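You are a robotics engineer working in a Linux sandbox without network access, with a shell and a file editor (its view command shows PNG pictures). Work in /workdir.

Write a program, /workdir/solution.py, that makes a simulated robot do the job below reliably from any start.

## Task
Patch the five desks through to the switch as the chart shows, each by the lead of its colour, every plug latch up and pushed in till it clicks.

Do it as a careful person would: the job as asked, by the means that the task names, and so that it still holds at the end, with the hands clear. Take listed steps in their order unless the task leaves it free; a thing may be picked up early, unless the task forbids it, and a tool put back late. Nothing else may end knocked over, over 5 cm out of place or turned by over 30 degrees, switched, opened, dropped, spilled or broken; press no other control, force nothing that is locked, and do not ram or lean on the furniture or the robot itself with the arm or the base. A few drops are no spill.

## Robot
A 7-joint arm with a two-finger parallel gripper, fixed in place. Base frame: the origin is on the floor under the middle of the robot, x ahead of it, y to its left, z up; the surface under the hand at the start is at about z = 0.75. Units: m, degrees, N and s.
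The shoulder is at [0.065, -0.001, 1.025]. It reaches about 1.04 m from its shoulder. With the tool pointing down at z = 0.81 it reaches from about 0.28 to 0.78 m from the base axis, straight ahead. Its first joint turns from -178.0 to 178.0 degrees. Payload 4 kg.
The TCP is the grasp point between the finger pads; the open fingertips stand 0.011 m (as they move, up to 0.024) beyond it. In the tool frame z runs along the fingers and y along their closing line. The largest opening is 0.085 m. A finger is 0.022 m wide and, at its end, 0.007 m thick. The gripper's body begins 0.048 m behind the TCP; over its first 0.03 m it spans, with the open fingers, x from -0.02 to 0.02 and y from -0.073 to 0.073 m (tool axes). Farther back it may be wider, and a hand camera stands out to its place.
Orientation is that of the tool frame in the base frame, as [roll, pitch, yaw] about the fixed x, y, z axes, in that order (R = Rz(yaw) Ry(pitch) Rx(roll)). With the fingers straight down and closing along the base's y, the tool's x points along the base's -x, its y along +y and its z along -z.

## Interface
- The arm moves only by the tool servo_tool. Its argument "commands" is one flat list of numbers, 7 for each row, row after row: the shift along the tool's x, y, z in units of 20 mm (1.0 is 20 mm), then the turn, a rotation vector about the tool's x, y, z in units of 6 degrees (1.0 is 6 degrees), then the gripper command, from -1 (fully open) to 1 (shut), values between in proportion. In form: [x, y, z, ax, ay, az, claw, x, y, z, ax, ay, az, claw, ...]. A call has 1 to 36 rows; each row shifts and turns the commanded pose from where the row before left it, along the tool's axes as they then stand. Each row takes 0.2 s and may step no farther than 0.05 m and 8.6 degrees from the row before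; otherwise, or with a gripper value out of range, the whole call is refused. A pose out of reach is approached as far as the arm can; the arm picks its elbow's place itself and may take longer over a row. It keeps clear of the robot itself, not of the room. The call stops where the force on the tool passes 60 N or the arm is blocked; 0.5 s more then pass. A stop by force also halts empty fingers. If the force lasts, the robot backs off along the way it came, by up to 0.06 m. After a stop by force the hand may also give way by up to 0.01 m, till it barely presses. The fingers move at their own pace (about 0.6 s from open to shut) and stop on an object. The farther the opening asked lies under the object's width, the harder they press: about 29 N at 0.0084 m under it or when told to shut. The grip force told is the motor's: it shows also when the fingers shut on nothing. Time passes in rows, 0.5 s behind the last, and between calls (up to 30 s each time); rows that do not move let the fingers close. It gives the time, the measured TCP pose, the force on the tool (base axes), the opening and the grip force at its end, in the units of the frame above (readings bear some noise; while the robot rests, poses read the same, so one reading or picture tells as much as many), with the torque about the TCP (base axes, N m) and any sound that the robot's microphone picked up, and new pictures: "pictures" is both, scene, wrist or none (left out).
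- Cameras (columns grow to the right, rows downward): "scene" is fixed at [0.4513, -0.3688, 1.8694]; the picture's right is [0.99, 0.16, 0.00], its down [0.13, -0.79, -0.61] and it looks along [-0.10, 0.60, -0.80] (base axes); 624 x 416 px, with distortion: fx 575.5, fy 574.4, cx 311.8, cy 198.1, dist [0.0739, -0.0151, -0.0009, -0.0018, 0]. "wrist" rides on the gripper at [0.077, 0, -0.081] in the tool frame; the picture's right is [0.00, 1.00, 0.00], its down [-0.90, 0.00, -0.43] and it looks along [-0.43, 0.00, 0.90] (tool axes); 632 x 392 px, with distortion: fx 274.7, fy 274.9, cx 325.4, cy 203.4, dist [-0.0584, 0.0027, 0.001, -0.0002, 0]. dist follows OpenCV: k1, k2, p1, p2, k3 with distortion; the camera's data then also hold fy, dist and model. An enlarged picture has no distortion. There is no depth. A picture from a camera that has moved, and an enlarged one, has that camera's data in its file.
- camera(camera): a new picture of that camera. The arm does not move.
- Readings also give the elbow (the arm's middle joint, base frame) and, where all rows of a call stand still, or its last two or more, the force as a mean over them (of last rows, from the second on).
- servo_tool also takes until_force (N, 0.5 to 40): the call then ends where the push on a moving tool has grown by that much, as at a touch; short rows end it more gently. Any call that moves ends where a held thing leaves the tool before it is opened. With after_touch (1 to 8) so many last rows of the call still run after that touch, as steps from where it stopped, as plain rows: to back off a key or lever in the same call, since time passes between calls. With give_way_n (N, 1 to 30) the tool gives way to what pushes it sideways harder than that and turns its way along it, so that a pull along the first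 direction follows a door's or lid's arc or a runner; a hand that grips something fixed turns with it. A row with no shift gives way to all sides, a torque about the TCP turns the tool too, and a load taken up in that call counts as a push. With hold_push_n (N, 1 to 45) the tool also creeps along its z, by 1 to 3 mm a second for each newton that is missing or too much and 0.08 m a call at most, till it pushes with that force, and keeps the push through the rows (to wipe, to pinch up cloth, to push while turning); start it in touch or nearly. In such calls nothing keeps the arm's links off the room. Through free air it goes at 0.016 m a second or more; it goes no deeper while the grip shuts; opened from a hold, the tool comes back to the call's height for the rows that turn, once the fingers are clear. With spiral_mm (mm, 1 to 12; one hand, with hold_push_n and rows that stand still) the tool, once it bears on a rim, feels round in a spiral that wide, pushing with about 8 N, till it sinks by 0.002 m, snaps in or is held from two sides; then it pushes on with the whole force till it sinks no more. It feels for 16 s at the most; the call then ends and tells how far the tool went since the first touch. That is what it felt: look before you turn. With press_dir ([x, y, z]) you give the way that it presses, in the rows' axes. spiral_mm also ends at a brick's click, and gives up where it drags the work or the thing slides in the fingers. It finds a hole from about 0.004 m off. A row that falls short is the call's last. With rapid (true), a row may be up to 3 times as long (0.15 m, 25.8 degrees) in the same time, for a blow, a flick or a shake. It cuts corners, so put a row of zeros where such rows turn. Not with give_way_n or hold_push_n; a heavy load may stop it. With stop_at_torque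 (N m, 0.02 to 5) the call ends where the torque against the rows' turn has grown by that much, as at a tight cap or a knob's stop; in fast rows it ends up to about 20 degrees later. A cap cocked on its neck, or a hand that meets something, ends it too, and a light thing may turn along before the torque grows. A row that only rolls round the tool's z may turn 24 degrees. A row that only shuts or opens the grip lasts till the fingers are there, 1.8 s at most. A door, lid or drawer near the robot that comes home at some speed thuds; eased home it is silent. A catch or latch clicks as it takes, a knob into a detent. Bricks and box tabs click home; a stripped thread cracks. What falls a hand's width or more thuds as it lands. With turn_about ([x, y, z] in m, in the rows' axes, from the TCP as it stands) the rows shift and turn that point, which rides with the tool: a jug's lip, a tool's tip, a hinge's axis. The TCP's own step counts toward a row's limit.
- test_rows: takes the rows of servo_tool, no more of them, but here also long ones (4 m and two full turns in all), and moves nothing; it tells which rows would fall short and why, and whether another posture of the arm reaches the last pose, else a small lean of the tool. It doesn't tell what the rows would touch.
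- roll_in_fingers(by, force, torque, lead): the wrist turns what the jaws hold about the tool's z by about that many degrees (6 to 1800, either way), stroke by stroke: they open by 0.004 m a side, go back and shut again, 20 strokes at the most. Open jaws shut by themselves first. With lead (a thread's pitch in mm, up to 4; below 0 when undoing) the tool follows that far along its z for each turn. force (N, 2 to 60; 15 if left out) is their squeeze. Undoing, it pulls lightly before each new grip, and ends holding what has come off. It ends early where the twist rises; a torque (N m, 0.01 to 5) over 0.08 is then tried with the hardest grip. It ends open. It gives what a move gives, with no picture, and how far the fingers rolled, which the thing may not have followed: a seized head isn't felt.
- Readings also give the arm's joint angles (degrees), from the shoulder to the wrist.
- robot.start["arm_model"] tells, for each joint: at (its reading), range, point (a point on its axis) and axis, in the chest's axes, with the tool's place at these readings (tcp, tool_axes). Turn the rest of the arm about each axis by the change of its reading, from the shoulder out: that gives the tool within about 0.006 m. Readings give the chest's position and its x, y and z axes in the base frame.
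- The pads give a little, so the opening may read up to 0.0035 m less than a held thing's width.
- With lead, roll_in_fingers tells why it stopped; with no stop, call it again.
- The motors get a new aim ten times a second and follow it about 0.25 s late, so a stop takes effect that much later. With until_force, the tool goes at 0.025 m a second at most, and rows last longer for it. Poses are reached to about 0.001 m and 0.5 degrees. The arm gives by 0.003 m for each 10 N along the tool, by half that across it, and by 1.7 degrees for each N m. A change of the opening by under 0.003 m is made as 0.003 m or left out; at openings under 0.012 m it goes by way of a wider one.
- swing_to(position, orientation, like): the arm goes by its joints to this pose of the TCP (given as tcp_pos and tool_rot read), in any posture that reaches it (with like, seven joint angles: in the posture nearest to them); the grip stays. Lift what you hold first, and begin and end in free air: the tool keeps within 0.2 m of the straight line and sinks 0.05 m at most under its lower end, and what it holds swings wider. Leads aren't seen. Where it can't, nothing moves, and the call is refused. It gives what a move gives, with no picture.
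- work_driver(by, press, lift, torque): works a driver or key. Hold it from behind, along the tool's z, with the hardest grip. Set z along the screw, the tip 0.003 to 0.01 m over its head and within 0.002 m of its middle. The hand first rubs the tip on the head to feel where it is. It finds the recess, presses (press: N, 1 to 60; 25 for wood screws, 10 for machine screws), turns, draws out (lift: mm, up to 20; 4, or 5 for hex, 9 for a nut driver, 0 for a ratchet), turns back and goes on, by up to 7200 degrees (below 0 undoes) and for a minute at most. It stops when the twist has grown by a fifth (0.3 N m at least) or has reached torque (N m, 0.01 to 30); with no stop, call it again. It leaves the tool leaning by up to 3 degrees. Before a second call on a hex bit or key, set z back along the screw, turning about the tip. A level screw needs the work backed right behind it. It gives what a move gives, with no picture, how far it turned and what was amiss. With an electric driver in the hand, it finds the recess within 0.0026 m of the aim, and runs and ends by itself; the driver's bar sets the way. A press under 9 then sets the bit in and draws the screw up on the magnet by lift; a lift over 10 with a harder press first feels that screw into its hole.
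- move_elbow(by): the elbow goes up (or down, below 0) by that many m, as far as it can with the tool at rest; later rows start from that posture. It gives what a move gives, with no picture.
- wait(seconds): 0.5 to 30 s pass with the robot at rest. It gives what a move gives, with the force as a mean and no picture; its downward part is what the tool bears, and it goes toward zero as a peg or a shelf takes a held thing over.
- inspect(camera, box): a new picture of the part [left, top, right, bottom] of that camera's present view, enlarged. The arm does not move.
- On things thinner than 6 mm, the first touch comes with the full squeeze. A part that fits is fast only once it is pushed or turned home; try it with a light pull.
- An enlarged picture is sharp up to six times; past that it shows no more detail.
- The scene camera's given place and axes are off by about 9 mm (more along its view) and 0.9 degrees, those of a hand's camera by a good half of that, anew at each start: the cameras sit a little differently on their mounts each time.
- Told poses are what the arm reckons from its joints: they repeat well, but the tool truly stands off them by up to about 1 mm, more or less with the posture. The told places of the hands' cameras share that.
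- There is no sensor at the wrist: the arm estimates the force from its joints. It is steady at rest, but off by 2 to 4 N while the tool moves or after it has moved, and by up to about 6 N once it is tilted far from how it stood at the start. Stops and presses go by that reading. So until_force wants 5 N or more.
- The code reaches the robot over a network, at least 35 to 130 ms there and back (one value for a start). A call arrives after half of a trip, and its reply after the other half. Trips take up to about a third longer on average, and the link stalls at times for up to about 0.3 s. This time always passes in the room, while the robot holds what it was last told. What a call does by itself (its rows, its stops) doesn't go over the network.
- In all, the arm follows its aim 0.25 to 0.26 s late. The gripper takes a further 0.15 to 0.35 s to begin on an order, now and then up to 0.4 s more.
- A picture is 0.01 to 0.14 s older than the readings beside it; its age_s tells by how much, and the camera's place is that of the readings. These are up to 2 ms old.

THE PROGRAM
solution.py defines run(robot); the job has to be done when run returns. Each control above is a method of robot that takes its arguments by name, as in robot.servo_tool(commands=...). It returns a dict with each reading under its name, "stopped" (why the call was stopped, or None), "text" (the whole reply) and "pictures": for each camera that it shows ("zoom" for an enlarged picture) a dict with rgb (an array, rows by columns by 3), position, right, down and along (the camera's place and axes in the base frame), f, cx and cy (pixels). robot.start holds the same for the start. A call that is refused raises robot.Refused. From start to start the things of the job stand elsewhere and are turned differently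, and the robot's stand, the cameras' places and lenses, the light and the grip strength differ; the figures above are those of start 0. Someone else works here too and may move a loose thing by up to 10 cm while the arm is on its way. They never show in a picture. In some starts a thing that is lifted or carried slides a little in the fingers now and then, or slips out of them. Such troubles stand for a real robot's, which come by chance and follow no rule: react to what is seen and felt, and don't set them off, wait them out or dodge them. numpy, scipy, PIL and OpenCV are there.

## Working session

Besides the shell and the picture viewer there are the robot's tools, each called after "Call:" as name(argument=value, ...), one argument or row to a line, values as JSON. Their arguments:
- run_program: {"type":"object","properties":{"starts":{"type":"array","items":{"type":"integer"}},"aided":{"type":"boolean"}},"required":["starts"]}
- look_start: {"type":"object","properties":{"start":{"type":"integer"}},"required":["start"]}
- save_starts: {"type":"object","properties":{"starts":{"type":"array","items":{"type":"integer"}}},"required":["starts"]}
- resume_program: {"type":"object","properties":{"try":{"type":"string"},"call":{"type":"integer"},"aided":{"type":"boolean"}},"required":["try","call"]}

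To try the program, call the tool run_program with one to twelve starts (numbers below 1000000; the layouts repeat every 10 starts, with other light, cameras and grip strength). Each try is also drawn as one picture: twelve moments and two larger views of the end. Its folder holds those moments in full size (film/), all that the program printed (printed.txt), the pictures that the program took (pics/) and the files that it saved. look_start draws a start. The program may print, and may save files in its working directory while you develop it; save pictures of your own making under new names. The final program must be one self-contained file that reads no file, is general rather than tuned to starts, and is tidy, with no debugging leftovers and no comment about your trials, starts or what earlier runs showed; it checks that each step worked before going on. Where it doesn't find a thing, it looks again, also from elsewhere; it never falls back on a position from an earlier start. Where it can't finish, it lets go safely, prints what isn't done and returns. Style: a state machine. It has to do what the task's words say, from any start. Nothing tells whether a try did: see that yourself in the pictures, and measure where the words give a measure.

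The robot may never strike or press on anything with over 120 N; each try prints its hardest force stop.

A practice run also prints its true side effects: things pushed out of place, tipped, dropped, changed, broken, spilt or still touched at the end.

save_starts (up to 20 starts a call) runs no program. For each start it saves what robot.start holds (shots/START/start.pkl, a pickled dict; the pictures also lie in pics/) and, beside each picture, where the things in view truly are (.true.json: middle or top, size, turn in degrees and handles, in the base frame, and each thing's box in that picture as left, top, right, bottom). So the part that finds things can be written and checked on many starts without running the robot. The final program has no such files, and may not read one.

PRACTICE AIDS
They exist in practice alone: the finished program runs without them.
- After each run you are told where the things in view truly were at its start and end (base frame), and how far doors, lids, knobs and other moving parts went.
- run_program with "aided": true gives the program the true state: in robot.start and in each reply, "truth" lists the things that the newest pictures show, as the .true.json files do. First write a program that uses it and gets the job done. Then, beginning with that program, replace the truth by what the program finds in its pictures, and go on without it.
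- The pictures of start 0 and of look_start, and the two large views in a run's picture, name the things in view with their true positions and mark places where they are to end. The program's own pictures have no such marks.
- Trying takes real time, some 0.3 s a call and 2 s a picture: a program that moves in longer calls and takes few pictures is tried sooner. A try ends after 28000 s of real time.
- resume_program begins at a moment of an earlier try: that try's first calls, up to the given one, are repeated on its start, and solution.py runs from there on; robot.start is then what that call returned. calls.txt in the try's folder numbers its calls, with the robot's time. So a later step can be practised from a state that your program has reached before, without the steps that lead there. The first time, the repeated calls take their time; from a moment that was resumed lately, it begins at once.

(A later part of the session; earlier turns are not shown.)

```bash
cd /workdir && cat dev/b.sh; for r in 181 185; do echo "=== $r"; awk '/FLIP/{f=1} f' runs/029_start$r/notes.txt | grep -v "truth-est\|order\|pressed\|home\|met\|carried\|pinned\|detour" | cut -c1-170 | head -50; done
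```

```text
#!/bin/bash
cd /workdir; python3 dev/brief.py "$@" | sed 's/ >RELEAS//g; s/\[STOP stopped in row [0-9]*: it sank[^]]*\]//g; s/([0-9.,-]*) //; s/G(22 r-\?0 u0) //; s/ |n0\.[0-9]*  */ /;s/ p-\?[0-2]\.[0-9] x-\?0\.[0-9] z-\?0\.[0-9]//; s/ 24\.5\]/]/g; s/ 42\.5\]/]/g; s/ g1[34]\.[0-9]//; s/\( S-\?[0-9.]*k[0-9.]*\((s[0-9.]*)\)\?\)\{3,\}/ CHECKS/; s/ \[SHORT [^]]*\]\]\?/ SHORT/g; s/ |a0\.[0-9]*\( p-\?[0-4]\.[0-9] x-\?[01]\.[0-9] z-\?[01]\.[0-9]\)\? k-\?[0-9.]*\( NONOSE\)\? m-\?[0-9]*\( *sp[0-9]*\)\? P17\( P24\)\?\( P31\)\?! S-\?0\.[0-9]k[0-9.]*\((s[0-9.]*)\)\?/ OK/; s/ h-\?[01] / /; s/ s0\.[89][0-9] / /; s/ k\(1\.[4-9]\|2\.[0-9]\) / /; s/ ERR[^]]*\] y[-0-9.]* t\([0-9]*\)/ t\1/g; s/ >CHOOSE//; s/ INS / /; s/ >LET_GO//; s/ \[hoist [^]]*\] -\?[0-9]*\]//g; s/ \[shunt \([0-9]\) [^]]*\][^]]*\][^]]*\]\]/ SH\1/g; s/ >CHOOSE//g' | cut -c1-${W:-150} | awk '{ if ($0 ~ /^[0-9]+ [a-z]+>[0-9]+ -?[0-9]+ (LOW |D )?OK$/) printf "%s %s%s; ", $1, $2, ($4=="LOW"?" L":$4=="D"?" D":""); else print }'
=== 181
    [0] FLIP forced
    [245] hoist 171 8 0.4000 [-165, -320] -90
[245] t=633 HOIST blue lead in 1 P1(0.5890,0.2388,0.7559 y130.0 p0.0 r0.0 s0.93)
    [253] touched -0.0003 shut 0.0036 -0.0002
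    [264] HOIST -> CHOOSE
[269] t=698 INSPECT blue lead in 008 P1(0.6250,0.1254,0.7559 y-45.0 p0.0 r0.0 s0.95)
    [271] near P1(0.6222,0.1300,0.7563 y-48.9 p0.3 r0.1 s0.84) notch 0.1200 covered False G(gap22 roll-0 run0)
    [271] INSPECT -> PICK
[271] t=703 INSPECT blue lead in 1 P1(0.5541,0.0976,0.7559 y-50.0 p0.0 r0.0 s0.96)
    [273] near P1(0.5528,0.1018,0.7562 y-47.8 p0.3 r-0.1 s0.84) notch 0.1200 covered False G(gap22 roll0 run0)
    [273] INSPECT -> PICK
    [0] FLIP 
    [273] hoist 0 0 0.4000 [-165, -320] -90
[273] t=704 HOIST blue lead in 008 P1(0.6250,0.1254,0.7559 y-45.0 p0.0 r0.0 s0.95)
    [278] touched 0.0071 shut 0.0195 0.0002
    [278] HOIST -> CHOOSE
[283] t=728 INSPECT blue lead in 008 P1(0.6236,0.1240,0.7559 y-50.0 p0.0 r0.0 s0.94)
    [285] near P1(0.6223,0.1298,0.7562 y-49.0 p0.2 r0.0 s0.84) notch 0.1200 covered False G(gap22 roll0 run0)
    [285] INSPECT -> PICK
[285] t=733 INSPECT blue lead in 1 P1(0.5541,0.0976,0.7559 y-50.0 p0.0 r0.0 s0.95)
    [287] near P1(0.5526,0.1018,0.7562 y-47.8 p0.2 r-0.0 s0.84) notch 0.1200 covered False G(gap22 roll-0 run0)
    [287] INSPECT -> PICK
    [0] FLIP 
    [287] hoist 0 0 0.4000 [-165, -320] -90
[287] t=735 HOIST blue lead in 008 P1(0.6236,0.1240,0.7559 y-50.0 p0.0 r0.0 s0.94)
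    [294] touched 0.0047 shut 0.0000 0.0001
    [295] HOIST -> CHOOSE
[300] t=762 INSPECT blue lead in 008 P1(0.6292,0.1183,0.7559 y-45.0 p0.0 r0.0 s0.94)
    [302] near P1(0.6276,0.1222,0.7562 y-47.9 p0.1 r0.1 s0.83) notch 0.1200 covered False G(gap22 roll0 run0)
    [302] INSPECT -> PICK
[302] t=766 INSPECT blue lead in 1 P1(0.5611,0.0791,0.7559 y-50.0 p0.0 r0.0 s0.96)
    [304] near P1(0.5597,0.0836,0.7562 y-51.3 p0.3 r0.0 s0.84) notch 0.1200 covered False G(gap22 roll0 run0)
    [304] INSPECT -> PICK
    [0] FLIP 
    [304] hoist 0 0 0.4000 [-165, -320] -90
[304] t=768 HOIST blue lead in 008 P1(0.6292,0.1183,0.7559 y-45.0 p0.0 r0.0 s0.94)
    [311] touched 0.0039 shut 0.0000 0.0007
    [312] HOIST -> CHOOSE
[317] t=796 INSPECT blue lead in 008 P1(0.6236,0.1240,0.7559 y-50.0 p0.0 r0.0 s0.98)
    [319] near P1(0.6218,0.1285,0.7561 y-50.8 p0.1 r0.2 s0.84) notch 0.1200 covered False G(gap22 roll0 run0)
    [319] INSPECT -> PICK
[319] t=801 INSPECT blue lead in 1 P1(0.5569,0.0834,0.7559 y-55.0 p0.0 r0.0 s0.96)
    [321] near P1(0.5562,0.0884,0.7562 y-55.1 p0.2 r0.0 s0.83) notch 0.1200 covered False G(gap22 roll0 run0)
    [321] INSPECT -> PICK
[321] t=803 INSPECT blue lead in 008 P1(0.6236,0.1240,0.7559 y-50.0 p0.0 r0.0 s0.98)
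    [323] near P1(0.6217,0.1284,0.7562 y-50.8 p0.4 r-0.1 s0.83) notch 0.1200 covered False G(gap22 roll0 run0)
    [327] touched -0.0002
    [329] shut 0.0140 [-0.0007  0.0004 -0.0001]
    [330] LIFT -> TURN_OVER
    [330] turn 180 [-60.0]
=== 185
    [0] FLIP forced
    [267] hoist 125 0 0.5000 [-150, -300] -90
[267] t=685 HOIST yellow lead in 2 P0(0.5981,-0.1516,0.7560 y95.0 p0.0 r0.0 s0.93)
    [275] touched -0.0004 shut 0.0039 -0.0017
    [286] HOIST -> CHOOSE
[291] t=752 INSPECT yellow lead in 007 P0(0.5478,-0.2254,0.7560 y-100.0 p0.0 r0.0 s0.93)
    [293] near P0(0.5490,-0.2209,0.7562 y-102.9 p0.2 r0.2 s0.84) notch 0.1200 covered False G(gap22 roll0 run0)
    [293] INSPECT -> PICK
[293] t=757 INSPECT yellow lead in 2 P0(0.4539,-0.2109,0.7560 y-100.0 p0.0 r0.0 s0.94)
    [295] near P0(0.4569,-0.2055,0.7561 y-102.4 p0.1 r0.1 s0.84) notch 0.1200 covered False G(gap22 roll0 run0)
    [295] INSPECT -> PICK
    [0] FLIP 
    [295] hoist 0 0 0.5000 [-150, -300] -90
[295] t=759 HOIST yellow lead in 007 P0(0.5478,-0.2254,0.7560 y-100.0 p0.0 r0.0 s0.93)
    [302] touched 0.0040 shut 0.0036 0.0031
    [313] HOIST -> CHOOSE
   [316] SHORT ['row 1']
[321] t=845 INSPECT yellow lead in 007 P0(0.5639,-0.2014,0.7560 y-80.0 p0.0 r0.0 s0.98)
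    [323] near P0(0.5629,-0.1992,0.7562 y-81.0 p0.3 r0.2 s0.80) notch -0.0012 covered False G(gap22 roll0 run0)
    [327] touched -0.0004
    [329] shut 0.0141 [0.0003 0.0009 0.0005]
    [336] align P0(0.6156,0.3300,0.7807 y-0.4 p4.3 r0.1 s0.57) [0.4 0.5 0.9] True [-0.   0.3 -0.7] 0.0000
    [347] seat P0(0.6463,0.3300,0.7800 y-0.4 p-0.0 r-0.0 s0.49) [-0.75    0.7102 -0.0073] 0.0020
[351] t=928 INSPECT yellow lead in 2 P0(0.5004,-0.1011,0.7560 y-70.0 p0.0 r0.0 s0.95)
    [353] near P0(0.5011,-0.0994,0.7561 y-72.7 p-0.0 r0.1 s0.79) notch -0.0000 covered False G(gap22 roll0 run0)
    [356] touched -0.0004
    [358] shut 0.0141 [0.0004 0.001  0.0004]
    [365] align P0(0.6149,-0.0075,0.7792 y-0.4 p-5.5 r0.3 s0.57) [-0.1076  0.5223 -0.4759] True [ 0.   0.4 -0.7] 0.0000
   [368] STOP stopped in row 10: it sank and bears again, or is held from two sides; the commanded pose is now the measured 
    [368] spiral 0.0089
    [377] seat P0(0.6461,-0.0085,0.7800 y0.0 p0.0 r-0.0 s0.51) [-0.6346  0.3415 -0.0072] 0.0020
    [382] hoist 181 0 0.2000 [-150, -340] -75
[382] t=1030 HOIST orange lead in 012 P4(0.4462,0.2891,0.7560 y-85.0 p0.0 r0.0 s0.92)
    [390] touched -0.0004 shut 0.0039 0.0050
    [402] HOIST -> CHOOSE
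[407] t=1100 INSPECT orange lead in 012 P4(0.5537,-0.2434,0.7560 y-75.0 p0.0 r0.0 s0.97)
    [409] near P4(0.5536,-0.2404,0.7561 y-77.4 p0.1 r0.1 s0.79) notch -0.0012 covered False G(gap22 roll0 run0)
    [413] touched -0.0002
    [415] shut 0.0141 [ 0.     -0.0002 -0.0001]
    [421] align P4(0.6140,0.1394,0.7799 y-0.3 p-0.4 r-0.1 s0.59) [ 0.1207  0.4404 -0.1029] True [-0.   0.3  0. ] 0.0000
    [431] seat P4(0.6467,0.1397,0.7800 y-0.6 p-0.0 r-0.0 s0.54) [ 0.56    0.4975 -0.0058] 0.0020
[436] t=1172 INSPECT orange lead in 6 P4(0.4356,-0.2588,0.7560 y-90.0 p0.0 r0.0 s0.93)
    [438] near P4(0.4382,-0.2561,0.7562 y-85.4 p0.0 r0.1 s0.78) notch 0.0000 covered False G(gap22 roll0 run0)
    [441] touched -0.0004
    [443] shut 0.0141 [-0.      0.0005  0.0006]
    [450] align P4(0.6144,-0.1598,0.7795 y-0.8 p-0.3 r0.0 s0.59) [ 0.064   0.3987 -0.2642] True [-0.   0.3  0. ] 0.0000
    [460] seat P4(0.6462,-0.1605,0.7800 y-0.2 p0.0 r0.0 s0.53) [ 0.1848  0.3789 -0.0065] 0.0020
    [520] seat P4(0.6464,-0.1606,0.7800 y-0.3 p0.0 r-0.0 s0.53) [ 0.2963  0.2992 -0.0068] 0.0020
    [522] seat P2(0.6462,-0.0837,0.7800 y-1.1 p0.0 r-0.0 s0.52) [-0.2  1.2 -0. ] 0.0020
    [524] seat P0(0.6463,-0.0082,0.7800 y-0.6 p-0.0 r-0.0 s0.51) [-0.4964  0.7051 -0.0072] 0.0020
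```

```bash
cd /workdir && W=170 dev/b.sh 029_start185 029_start195 029_start192; cat dev/t17.py
```

```text
===== 029_start185
 SH3 SH0 h-0 SH2 h-1 SH4 h-0 [hoist 121 False]
76 blu>1; 104 blu>008; 135 HOI red>009 -80 g3.6
160 red>009 D; 191 red>4; 220 HOI gre>010 -90 g3.9
245 gre>010 -100 ROLL120 t90 >PICK
247 gre>010 -100 ROLL120 t90 g12.0 >TURN_O [turn 90 [-60.0]] [heard thud, thud [0.4, 0.0, 3.3]] [FLIP forced]
267 HOI yel>2 95 g3.9
291 yel>007 -100 ROLL120 t90 >PICK
293 yel>2 -100 ROLL120 t92 >PICK [FLIP]
295 HOI yel>007 -100 h4 g3.6 SHORT
321 yel>007 D; 351 yel>2 -70 |a0.57 p-5.5 x-0.1 z-0.5 k0.0 m-0  sp9 P17! S-0.6k2.0(s0.51)
382 HOI ora>012 -85 g3.9
407 ora>012 D; 436 ora>6 -90 |a0.59 k0.0 m9 P17! CHECKS [time 1468.7 calls 535 rounds 33]
===== 029_start195
 SH3 SH0 h-1 SH2 h-1 SH4 h-1 [hoist 119 False]
76 blu>1; 102 blu>008; 133 HOI red>009 -85 g3.7
158 red>009 D; 191 red>4; 220 HOI gre>010 -90 g4.0
245 gre>010 D; 275 gre>3 -90 OK [FLIP forced]
304 HOI yel>2 95 g4.0
328 yel>007 -100 ROLL120 t90 >PICK
330 yel>2 -105 ROLL120 t91 >PICK [FLIP]
332 HOI yel>007 -100 g3.7
348 yel>007 -115 ROLL120 t90 >PICK
350 yel>2 -105 ROLL120 t92 >PICK [FLIP]
352 HOI yel>007 -115 g3.7
368 yel>007 -115 ROLL120 t88 >PICK
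370 yel>2 -110 ROLL-120 t94 >PICK [FLIP]
372 HOI yel>007 -115 g4.7
388 yel>007 -110 ROLL120 t83 >PICK
390 yel>2 -110 ROLL120 t90 >PICK
392 yel>007 -110 ROLL-120 t83 >TURN_O [turn 180 [-60.0]] SHORT
413 yel>007 -125 ROLL-120 t79 >PICK
415 yel>2 -115 ROLL-120 t90 >PICK
417 yel>007 -125 ROLL120 t79 >TURN_O [turn 180 [-60.0, 60.0]] SHORT
437 HOI ora>012 -85 g4.0
461 ora>6 90 D |a0.63 p5.4 x0.6 z1.2 k0.0 m4 P17 P24! S0.3k2.0(s0.53)
491 ora>012; 520 yel>007 -115 ROLL120 t83 >PICK
522 yel>2 -115 ROLL-120 t92 >PICK
524 yel>007 -115 ROLL120 t83 >TURN_O [turn 180 [-60.0, 60.0, -60.0]] SHORT
544 yel>007 -175 ROLL120 t89 >PICK
546 yel>2 -115 ROLL-120 t92 >PICK
548 yel>007 -175 ROLL120 t89 g18.3 >GRIP h-1 g12.1 >TURN_O [turn 90 [-60.0, 60.0, -60.0, -60.0]]
579 yel>007 55 ROLL120 t84 >PICK
581 yel>007 55 ROLL120 t84 g12.1 >TURN_O [turn 90 [-60.0, 60.0, -60.0, -60.0, -60.0]]
601 yel>2 100 t86
608 TOW yel>2 100 tow None
612 yel>007 100 t86
619 TOW yel>007 140 s0.60 tow [-259.6 -176.6] SWING [-223.3 -230.4] -25 g4.0
637 yel>007 -175 ROLL-61 G(22 r17 u0) t97 >PICK
639 yel>007 -175 ROLL-120 t97 g12.1 >TURN_O [turn -90 [-60.0, 60.0, -60.0, -60.0, -60.0, 60.0]] SHORT
659 yel>007 -155 ROLL-64 G(22 r14 u0) t97 >PICK
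661 yel>007 -155 ROLL-120 t97 g12.1 >TURN_O [turn -90 [-60.0, 60.0, -60.0, -60.0, -60.0, 60.0, 60.0]] SHORT
683 yel>007 -140 ROLL-120 t97 >PICK
685 yel>007 -140 ROLL-60 G(22 r17 u0) t97 g12.1 >TURN_O [turn -90 [-60.0, 60.0, -60.0, -60.0, -60.0, 60.0, 60.0, 60.0]] SHORT
708 yel>007 -125 ROLL-63 G(22 r15 u0) t97 >PICK
710 yel>007 -125 ROLL-120 t97 g12.1 >TURN_O [turn -90 [-60.0, 60.0, -60.0, -60.0, -60.0, 60.0, 60.0, 60.0, 60.0]] SHORT CHECKS [time 1957.7 calls 746 rounds 33]
===== 029_start192
 SH0 SH1 h-1 [hoist 101 False]
52 ora>012; 80 ora>6; 111 red>009; 139 gre>010 -70 None >PICK
141 gre>3; 169 red>4 35 None >PICK
171 TOW red>4 35 tow [-88. 5.6] PULL [-173.7 -78.5] 42 g4.0
190 gre>010 35 LOW |a0.61 p5.2 x0.4 z0.2 k0.0 m7 P17! S0.2k2.0(s0.53)
219 red>4; 252 yel>2; 280 blu>1 125 h4 |a0.56 p-3.6 x0.2 z0.7 k0.0 m-0  sp7 P17! S-1.0k2.0(s0.50)
308 yel>007 93 s0.00 t90 >PICK
310 TOW yel>007 93 s0.00 tow [-229.2 -159.6] PULL [-262. 17.4] -45 g2.8
327 yel>007 40 None >PICK
329 TOW yel>007 40 tow None
334 yel>007 35 None >PICK
336 TOW yel>007 35 tow [-281.8 -34.7] PULL [-277. -74.4] 8 g3.2
352 yel>007 20 None >PICK
354 TOW yel>007 20 tow [ -70.9 -174.8] PULL [-182.8 -259.] 61 h23 g17.2
364 yel>007 20 None >PICK
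366 TOW yel>007 20 tow [ -70.9 -174.8] PULL [-184.9 -256.] 60 h21 g17.2
376 TOW blu>008 -142 s0.00 tow [-144.4 -70.4] PULL [-55.2 9.9] 8 g2.4
389 TOW blu>008 -147 s0.00 tow [-144.5 -69.6] PULL [-57.5 13.] 9 g2.4
402 TOW blu>008 -142 s0.00 tow [-105. -64.4] PULL [-38.1 9.9] 7 g2.4
415 TOW blu>008 -148 s0.00 tow [-101.1 -64.1] PULL [-30.4 6.6] 7 g2.4
428 TOW blu>008 -142 s0.00 tow [-140.5 -68.9] PULL [-53.5 13.7] 9 g3.2 [unhook [-53.4  13.6  98.4] [-0.8 -2.7 -2.9]]
450 yel>007 20 None >PICK
452 TOW yel>007 20 tow [-105.9 -158.6] PULL [-245.2 -237.2] 48 g4.0
469 yel>007 15 None >PICK
471 TOW yel>007 15 tow [-280.5 -111.5] PULL [-226.4 60.2] -37 g3.6
487 yel>007 0 cov LOW [held back [-99.2   1.3  99.9] [ 0.6 -6.4 -1.4]] [held back [-123.7    0.3  133. ] [ 2.  -4.8 -0.5]] [held back [-143.2   10.1   82.5] [ 1.5 -6.8  0
512 TOW yel>007 10 tow [-149.6 -161.8] SWING [-174.4 -238.4] 0 h4 g3.6
530 yel>007 35 ROLL120 t85 g12.0 LOW >TURN_O [turn 90 [-60.0]]
551 yel>007 65 ROLL40 G(22 r28 u0) t114 h-2 LOW |a0.50 p-7.0 x0.4 z3.1 k0.0 NONOSE NOJACK m0 sp0 >ALIGN |a0.51 p-18.1 x-0.7 z0.5 k0.0 >SET_DO [heard thud [-0.5, 0.0, 1.4]
579 yel>007 70 ROLL34 G(22 r22 u0) t114 h-2 LOW |a0.52 p-22.5 x-0.1 z4.4 k0.0 NOJACK >SET_DO [heard thud [-1.3, 1.3, 0.8]]
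601 yel>007 75 ROLL30 G(22 r19 u0) t114 LOW |a0.47 p-8.6 x0.4 z3.5 k0.0 NONOSE NOJACK t113 m0 sp2 >ALIGN |a0.61 p-18.8 x-1.2 z0.3 k0.0 t106 >SET_DO
628 TOW blu>008 -175 s0.58 tow [-298.3 -24.9] SWING [-235.3 64.6] 0 h4 g0.0
642 TOW blu>008 175 s0.63 tow [-301.2 -11.9] SWING [-225.3 39.6] 0 g3.2
659 TOW blu>008 -158 s0.00 tow [-297.1 19.] PULL [-69.1 181.6] 38 g2.8 CHECKS [time 1750.0 calls 690 rounds 33]
# rectified overviews: RUN:k (k-th overview, negative from the end) ...
exec(open('/workdir/dev/lib.py').read())
ims=[]
for a in sys.argv[1:]:
    run,ks=a.split(':');P=pics(run);m,B,pal=cal(run)
    sel=[p for p in P if p['tag'] in('CHOOSE','RETIRE','CHECK','SORT') and p['pic']['f']<300]
    mid=(B[0].foot+B[1].foot)/2;A=B[0].axes
    g=grid(mid+UP*0.007,-A[:,1],np.arange(-0.66,0.66,0.0016),-A[:,0],np.arange(-0.05,0.40,0.0016))
    r=np.linalg.norm((g-SHOULDER)[...,:2],axis=-1)
    for k in ks.split(','):
        p=sel[int(k)] if abs(int(k))<20 else min(sel,key=lambda p:abs(p['n']-int(k)));im=bgr(View(p['pic'],m).sample(g)*1.25);im[np.abs(r-0.705)<0.001]=(255,0,255)
        ims.append(tagged(im,f"{run[-2:]}:{p['n']}"))
mont(ims,2,825,282)
```

```bash
cd /workdir && python3 dev/t17.py 029_start185:220,245,267 029_start195:220,245,328,348,368,388,413 && grep -A12 "^\[220\]" runs/029_start185/notes.txt | cut -c1-200; grep -B3 "^\[220\]" runs/029_start185/notes.txt | cut -c1-200
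```

```text
[220] t=554 HOIST green lead in 010 P3(0.5022,0.3049,0.7560 y-90.0 p0.0 r0.0 s0.91)
    [228] touched -0.0003 shut 0.0039 0.0081
    [240] HOIST -> CHOOSE
    [245] order 3 0 4 [12.0, 0.0, 0.0] [12.0, 0.0, 0.0] [(0, set()), (1, set()), (2, set()), (3, set()), (4, set())]
[245] t=626 INSPECT green lead in 010 P3(0.3516,-0.2665,0.7560 y-100.0 p0.0 r0.0 s0.84)
    [247] near P3(0.3520,-0.2616,0.7561 y-103.6 p0.1 r0.5 s0.45) notch 0.1200 covered False G(gap22 roll-0 run0)
        truth-est [-0.6  0.8  0.9] yaw 25.6 tilt 90 q [ -67   31  -27  106 -161  -47  -70]
    [247] INSPECT -> PICK
[247] t=631 INSPECT green lead in 010 P3(0.3516,-0.2665,0.7560 y-100.0 p0.0 r0.0 s0.84)
    [249] near P3(0.3522,-0.2617,0.7561 y-103.7 p0.1 r0.5 s0.45) notch 0.1200 covered False G(gap22 roll0 run0)
        truth-est [-0.7  0.6  0.9] yaw 25.7 tilt 90 q [ -67   31  -27  106 -161  -47  -70]
    [253] touched -0.0003
    [255] shut 0.0120 [-0.0001  0.0007  0.0005]
    [215] seat P2(0.6464,-0.0841,0.7800 y-0.3 p-0.0 r-0.0 s0.53) [-0.0051  0.7429 -0.0069] 0.0020
    [220] order 3 0 4 [1.9, 0.0, 1.9] [1.9, 0.0, 1.9] [(0, set()), (1, set()), (2, set()), (3, set()), (4, set())]
    [220] hoist 99 12 1.4000 [-210, -340] -90
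[220] t=554 HOIST green lead in 010 P3(0.5022,0.3049,0.7560 y-90.0 p0.0 r0.0 s0.91)
```

View /workdir/tmp/a.png

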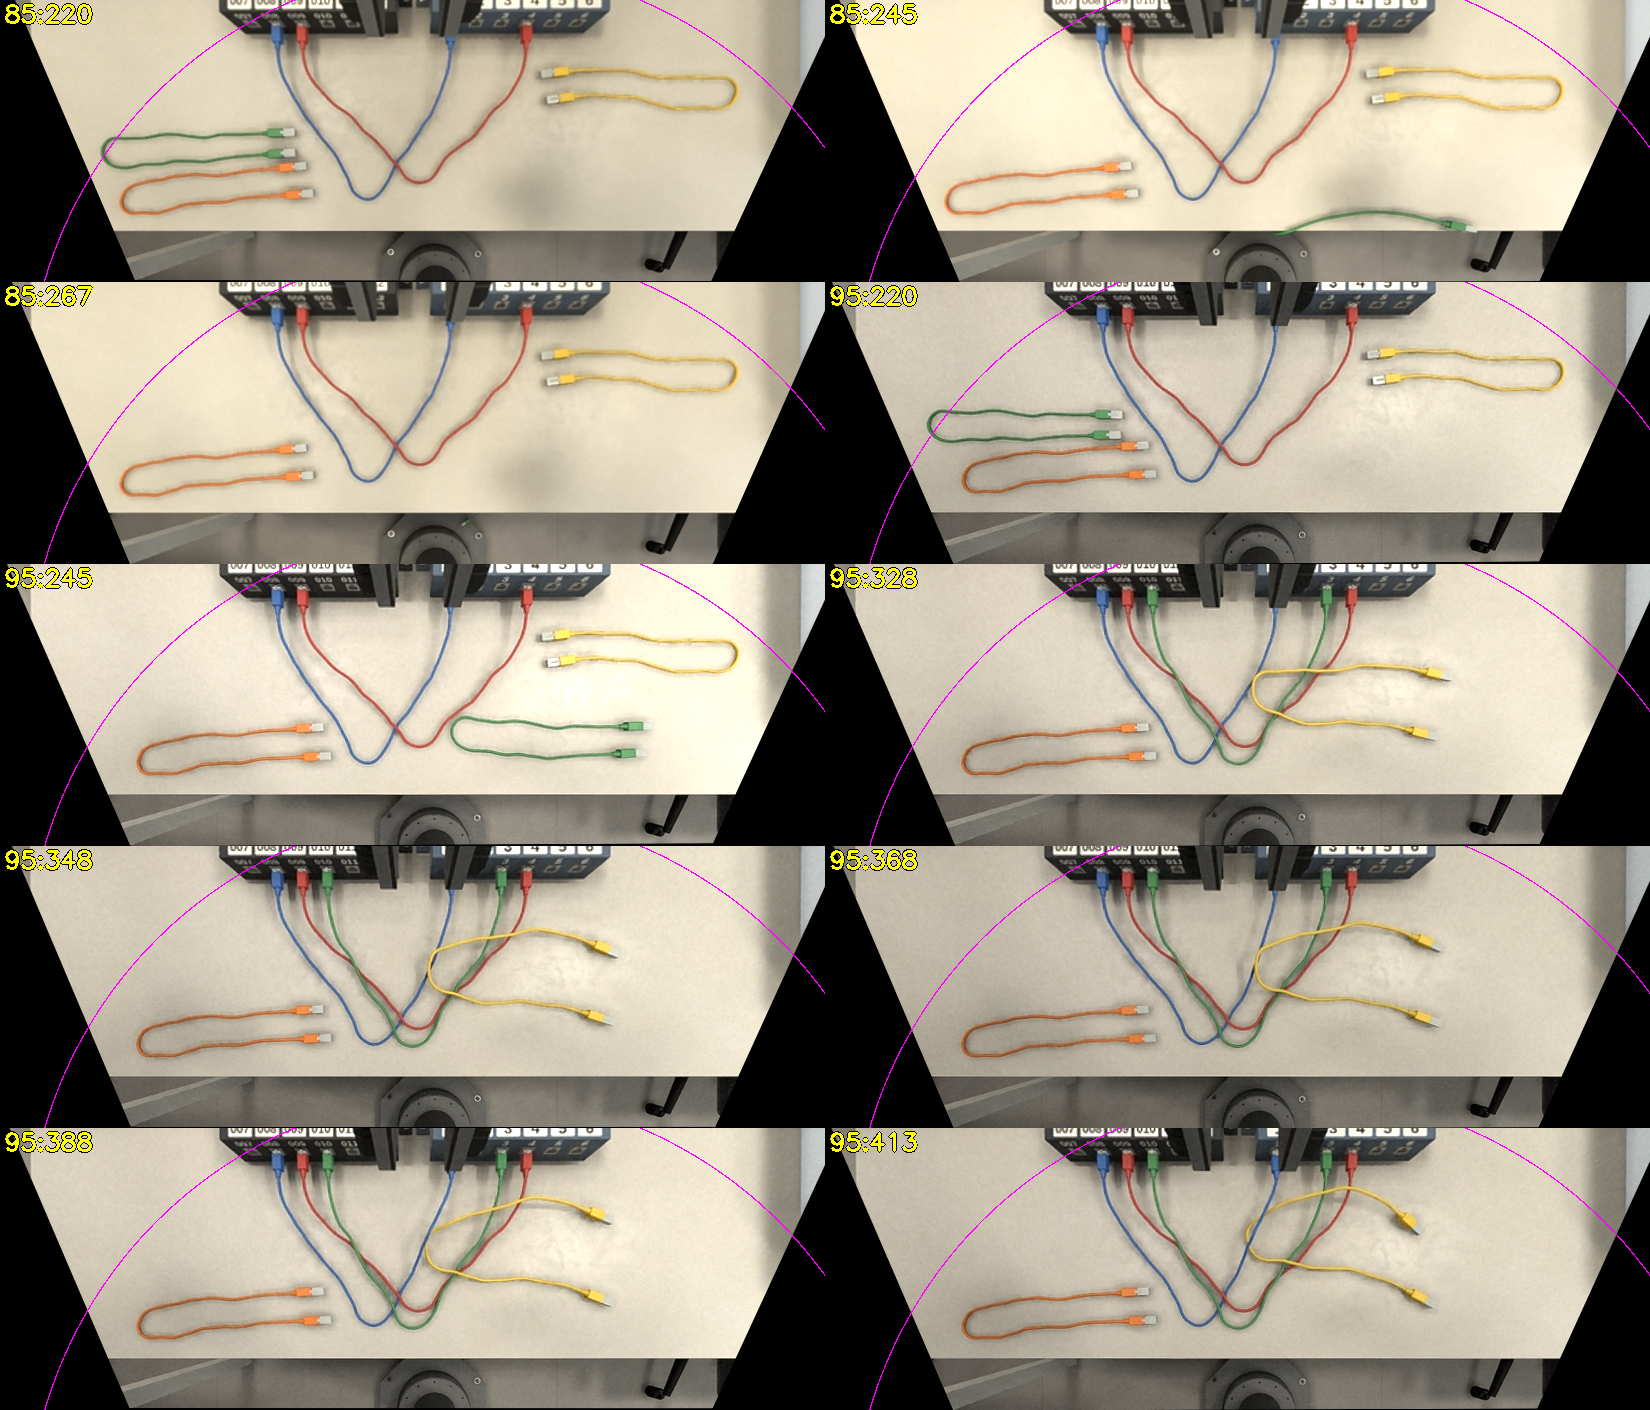

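```bash
cd /workdir && cat dev/t35.py; python3 dev/t35.py 029 | cut -c1-170; cat dev/t36.py | head -30
```

```text
# hoist landings: planned vs true
exec(open('/workdir/dev/lib.py').read())
import os,re
for run in [os.path.basename(r) for a in sys.argv[1:] for r in sorted(glob.glob(f'/workdir/runs/{a}*'))]:
    t=open(f'/workdir/runs/{run}/notes.txt').read();Lg=log(run);m,B,pal=cal(run);b=Bench(B);S=states(run)
    for mm in re.finditer(r'\[(\d+)\] hoist \d+ (\d+) [\d.]+ \[(-?\d+), (-?\d+)\] (-?\d+)\n.*HOIST (\w+).*\n(?:.*(?:STOP|SHORT).*\n)?.*touched (\S+) shut (\S+) (\S+)',t):
        n,lean,x,y,h=map(int,mm.groups()[:5]);col=mm[6]
        end=[s[0] for s in S if s[0]>n][0]
        R=[r[4] for r in Lg if n<r[0]<=end and 'tcp_pos' in r[4]]
        head=f"{run[-3:]}:{n} l{lean} h{float(mm[7])*1e3:.0f} g{float(mm[8])*1e3:.1f} s{float(mm[9])*1e3:.0f}"
        if float(mm[8])<0.00184: print(head);continue
        T={}
        for r in [r for r in Lg if r[0]>end and r[4].get('truth')][:3]:
            for q in r[4]['truth']:
                if q['name']==col+' plug': T[tuple(np.round(q['centre'],2))]=q
        hd=wrap(bearing(rot(R[-1])[:,1])-90-b.heading)
        d=[((np.array(q['centre'])-b.middle)@b.axes)[:2]/MM-[x,y] for q in T.values()]
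        print(head,f"({x},{y}) {h} hand{hd:.0f} end g{R[-2]['finger_gap']*1e3:.1f}:",' '.join(f"({e[0]:.0f},{e[1]:.0f} y{wrap(q['yaw']+90-b.heading-h):.0f})" for e,q in zip(d,T.values())))
180:133 l0 h0 g3.9 s4 (-210,340) 90 hand163 end g3.1: (36,1 y4) (-62,5 y6)
180:274 l0 h0 g3.9 s-5 (-180,340) 75 hand165 end g3.1: (59,-18 y166) (-29,18 y168)
180:303 l0 h-0 g3.9 s2 (-180,340) 75 hand165 end g3.9: (-41,10 y11) (53,-14 y15)
180:384 l0 h0 g3.9 s-5 (-180,340) 75 hand-15 end g3.9: (-37,16 y-1) (67,-30 y-0)
181:245 l8 h-0 g3.6 s-0 (-165,-320) -90 hand-0 end g3.6: (-83,12 y178) (-14,-17 y176)
181:273 l0 h7 g19.5 s0 (-165,-320) -90 hand-25 end g19.5: (-83,12 y178) (-14,-17 y176)
181:287 l0 h5 g0.0 s0
181:304 l0 h4 g0.0 s1
181:365 l18 h-0 g3.6 s8 (-195,280) 90 hand155 end g3.6: (12,-7 y14) (-34,7 y10)
183:235 l1 h-0 g4.0 s4 (-180,340) 75 hand165 end g4.0: (71,-27 y-2) (-20,18 y-2)
183:318 l11 h-0 g4.0 s-6 (-180,340) 75 hand165 end g4.0: (15,3 y-171) (-30,19 y-176)
183:347 l0 h-0 g4.0 s2 (-180,340) 75 hand165 end g4.0: (-53,19 y1) (63,-18 y-1)
183:427 l0 h-0 g4.0 s-6 (-180,340) 75 hand-15 end g4.0: (-59,9 y18) (51,-8 y15)
184:194 l30 h0 g3.6 s-6 (-120,320) 105 hand15 end g3.6: (-47,-5 y-2) (-23,9 y-1)
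184:307 l0 h-0 g4.0 s-5 (-165,-340) -90 hand0 end g4.0: (-54,1 y-177) (52,-4 y-180)
184:335 l0 h4 g4.0 s1 (-165,-340) -90 hand-161 end g4.0: (72,13 y-3) (-63,-15 y-10)
184:419 l0 h-0 g4.0 s4 (-180,-340) -75 hand15 end g4.0: (-74,527 y-35) (23,536 y-32)
184:447 l0 h-0 g4.0 s0 (-180,-340) -75 hand15 end g4.0: (-109,7 y-1) (52,12 y-8)
185:135 l30 h-0 g3.6 s10 (-210,-340) -90 hand0 end g3.6: (-21,-5 y-8) (13,-17 y-8)
185:220 l12 h-0 g3.9 s8 (-210,-340) -90 hand0 end g3.6: (-103,229 y-65) (-100,-11 y12)
185:267 l0 h-0 g3.9 s-2 (-150,-300) -90 hand0 end g3.9: (-57,6 y168) (36,-10 y167)
185:295 l0 h4 g3.6 s3 (-150,-300) -90 hand-142 end g3.6: (51,11 y9) (-47,-14 y-2)
185:382 l0 h-0 g3.9 s5 (-150,-340) -75 hand15 end g3.9: (-73,-5 y1) (42,10 y-2)
186:234 l0 h0 g3.8 s-6 (-150,340) 75 hand165 end g3.8: (18,8 y-176) (-83,7 y-179)
186:263 l0 h0 g3.2 s1 (-150,340) 75 hand165 end g3.2: (-33,21 y-0) (79,-37 y-1)
186:344 l0 h-0 g3.8 s-5 (-165,340) 75 hand-15 end g3.2: (-37,14 y-3) (56,-17 y-0)
187:145 l30 h-0 g3.3 s-3 (-135,-220) -75 hand15 end g3.3: (-79,6 y-1) (-63,-36 y-17)
187:228 l0 h-0 g4.0 s-10 (-120,-340) -105 hand-140 end g4.0: (82,33 y18) (-11,19 y11) (76,135 y44) (17,101 y36)
187:339 l0 h-0 g4.0 s-8 (-165,-340) -90 hand-0 end g4.0: (-49,1 y-176) (79,5 y-176)
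187:367 l0 h4 g4.0 s-2 (-165,-340) -90 hand-136 end g4.0: (58,16 y-9) (-61,-14 y-13)
187:451 l28 h-0 g3.5 s2 (-150,-340) -75 hand15 end g3.5: (-50,-15 y2) (-6,-17 y1)
188:210 l0 h0 g3.8 s-7 (-150,260) 90 hand-0 end g3.8: (-35,0 y11) (52,0 y12)
188:295 l13 h-0 g3.5 s1 (-135,-380) -90 hand-0 end g3.5: (-66,24 y14) (-13,-17 y1)
188:439 l0 h0 g3.8 s-5 (-150,-340) -90 hand0 end g3.8: (-62,-2 y178) (54,1 y180)
188:467 l0 h4 g3.2 s0 (-150,-340) -90 hand-149 end g2.9: (40,4 y-1) (-79,-2 y-15)
189:150 l30 h-0 g3.2 s2 (-165,-220) -75 hand15 end g3.2: (-65,-12 y-16) (-12,-27 y-13)
189:233 l27 h-0 g3.6 s6 (-180,-220) -75 hand16 end g3.6: (-25,-28 y6) (18,-27 y3)
189:316 l0 h-1 g4.0 s-3 (-165,-300) -90 hand0 end g3.6: (-41,2 y165) (53,-5 y167)
189:344 l0 h-0 g3.2 s0 (-165,-300) -90 hand-142 end g3.2: (49,18 y13) (-50,-13 y2)
189:429 l0 h-0 g4.0 s4 (-150,-340) -75 hand15 end g4.0: (-76,-5 y-0) (45,12 y-2)
195:133 l30 h-0 g3.7 s9 (-210,-340) -90 hand-0 end g3.7: (-20,-6 y-7) (16,-15 y-8)
195:220 l14 h-0 g4.0 s8 (-210,-340) -90 hand-0 end g4.0: (-40,-5 y3) (3,-15 y1)
195:304 l0 h-0 g4.0 s-1 (-150,-300) -90 hand-0 end g4.0: (-69,9 y165) (25,-14 y167)
195:332 l0 h-0 g3.7 s0 (-150,-300) -90 hand-13 end g3.7: (-72,7 y161) (38,-2 y157)
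195:352 l0 h-0 g3.7 s1 (-150,-300) -90 hand-4 end g3.7: (-73,4 y158) (47,1 y158)
195:372 l0 h-0 g4.7 s-0 (-150,-300) -90 hand-17 end g4.0: (-69,8 y158) (62,7 y161)
195:437 l0 h-0 g4.0 s6 (-180,280) 90 hand162 end g4.0: (53,-7 y0) (-50,7 y2)
# pinch pictures rectified, with the fingertips' landing
exec(open('/workdir/dev/lib.py').read())
ims=[]
for a in sys.argv[2:]:
    run,k=a.split(':');run=sys.argv[1]+'_start'+run;k=int(k);P=pics(run);m,B,pal=cal(run);b=Bench(B);Lg=log(run)
    p=[p for p in P if p['n']>k][0];v=View(p['pic'],m)
    r=min([r[4] for r in Lg if p['n']<r[0]<p['n']+6 and 'tcp_pos' in r[4] and r[4]['finger_gap']>0.012],key=lambda r:r['tcp_pos'][2])
    R=rot(r);tip=np.array(r['tcp_pos'])+R[:,2]*TIP;A=level_axes(bearing(R[:,1])-90);s=np.arange(-70,70,0.5)*MM
    im=bgr(v.sample(grid(b.above(tip,0.0023),A[:,1],s,A[:,0],s[40:-40]))*1.2);g=r['finger_gap']*1e3
    for sg in(1,-1):cv2.rectangle(im,(int(140+sg*g),78),(int(140+sg*(g+14)),122),(0,0,0))
    ims.append(tagged(im,a))
mont(ims,5,280,200)
```

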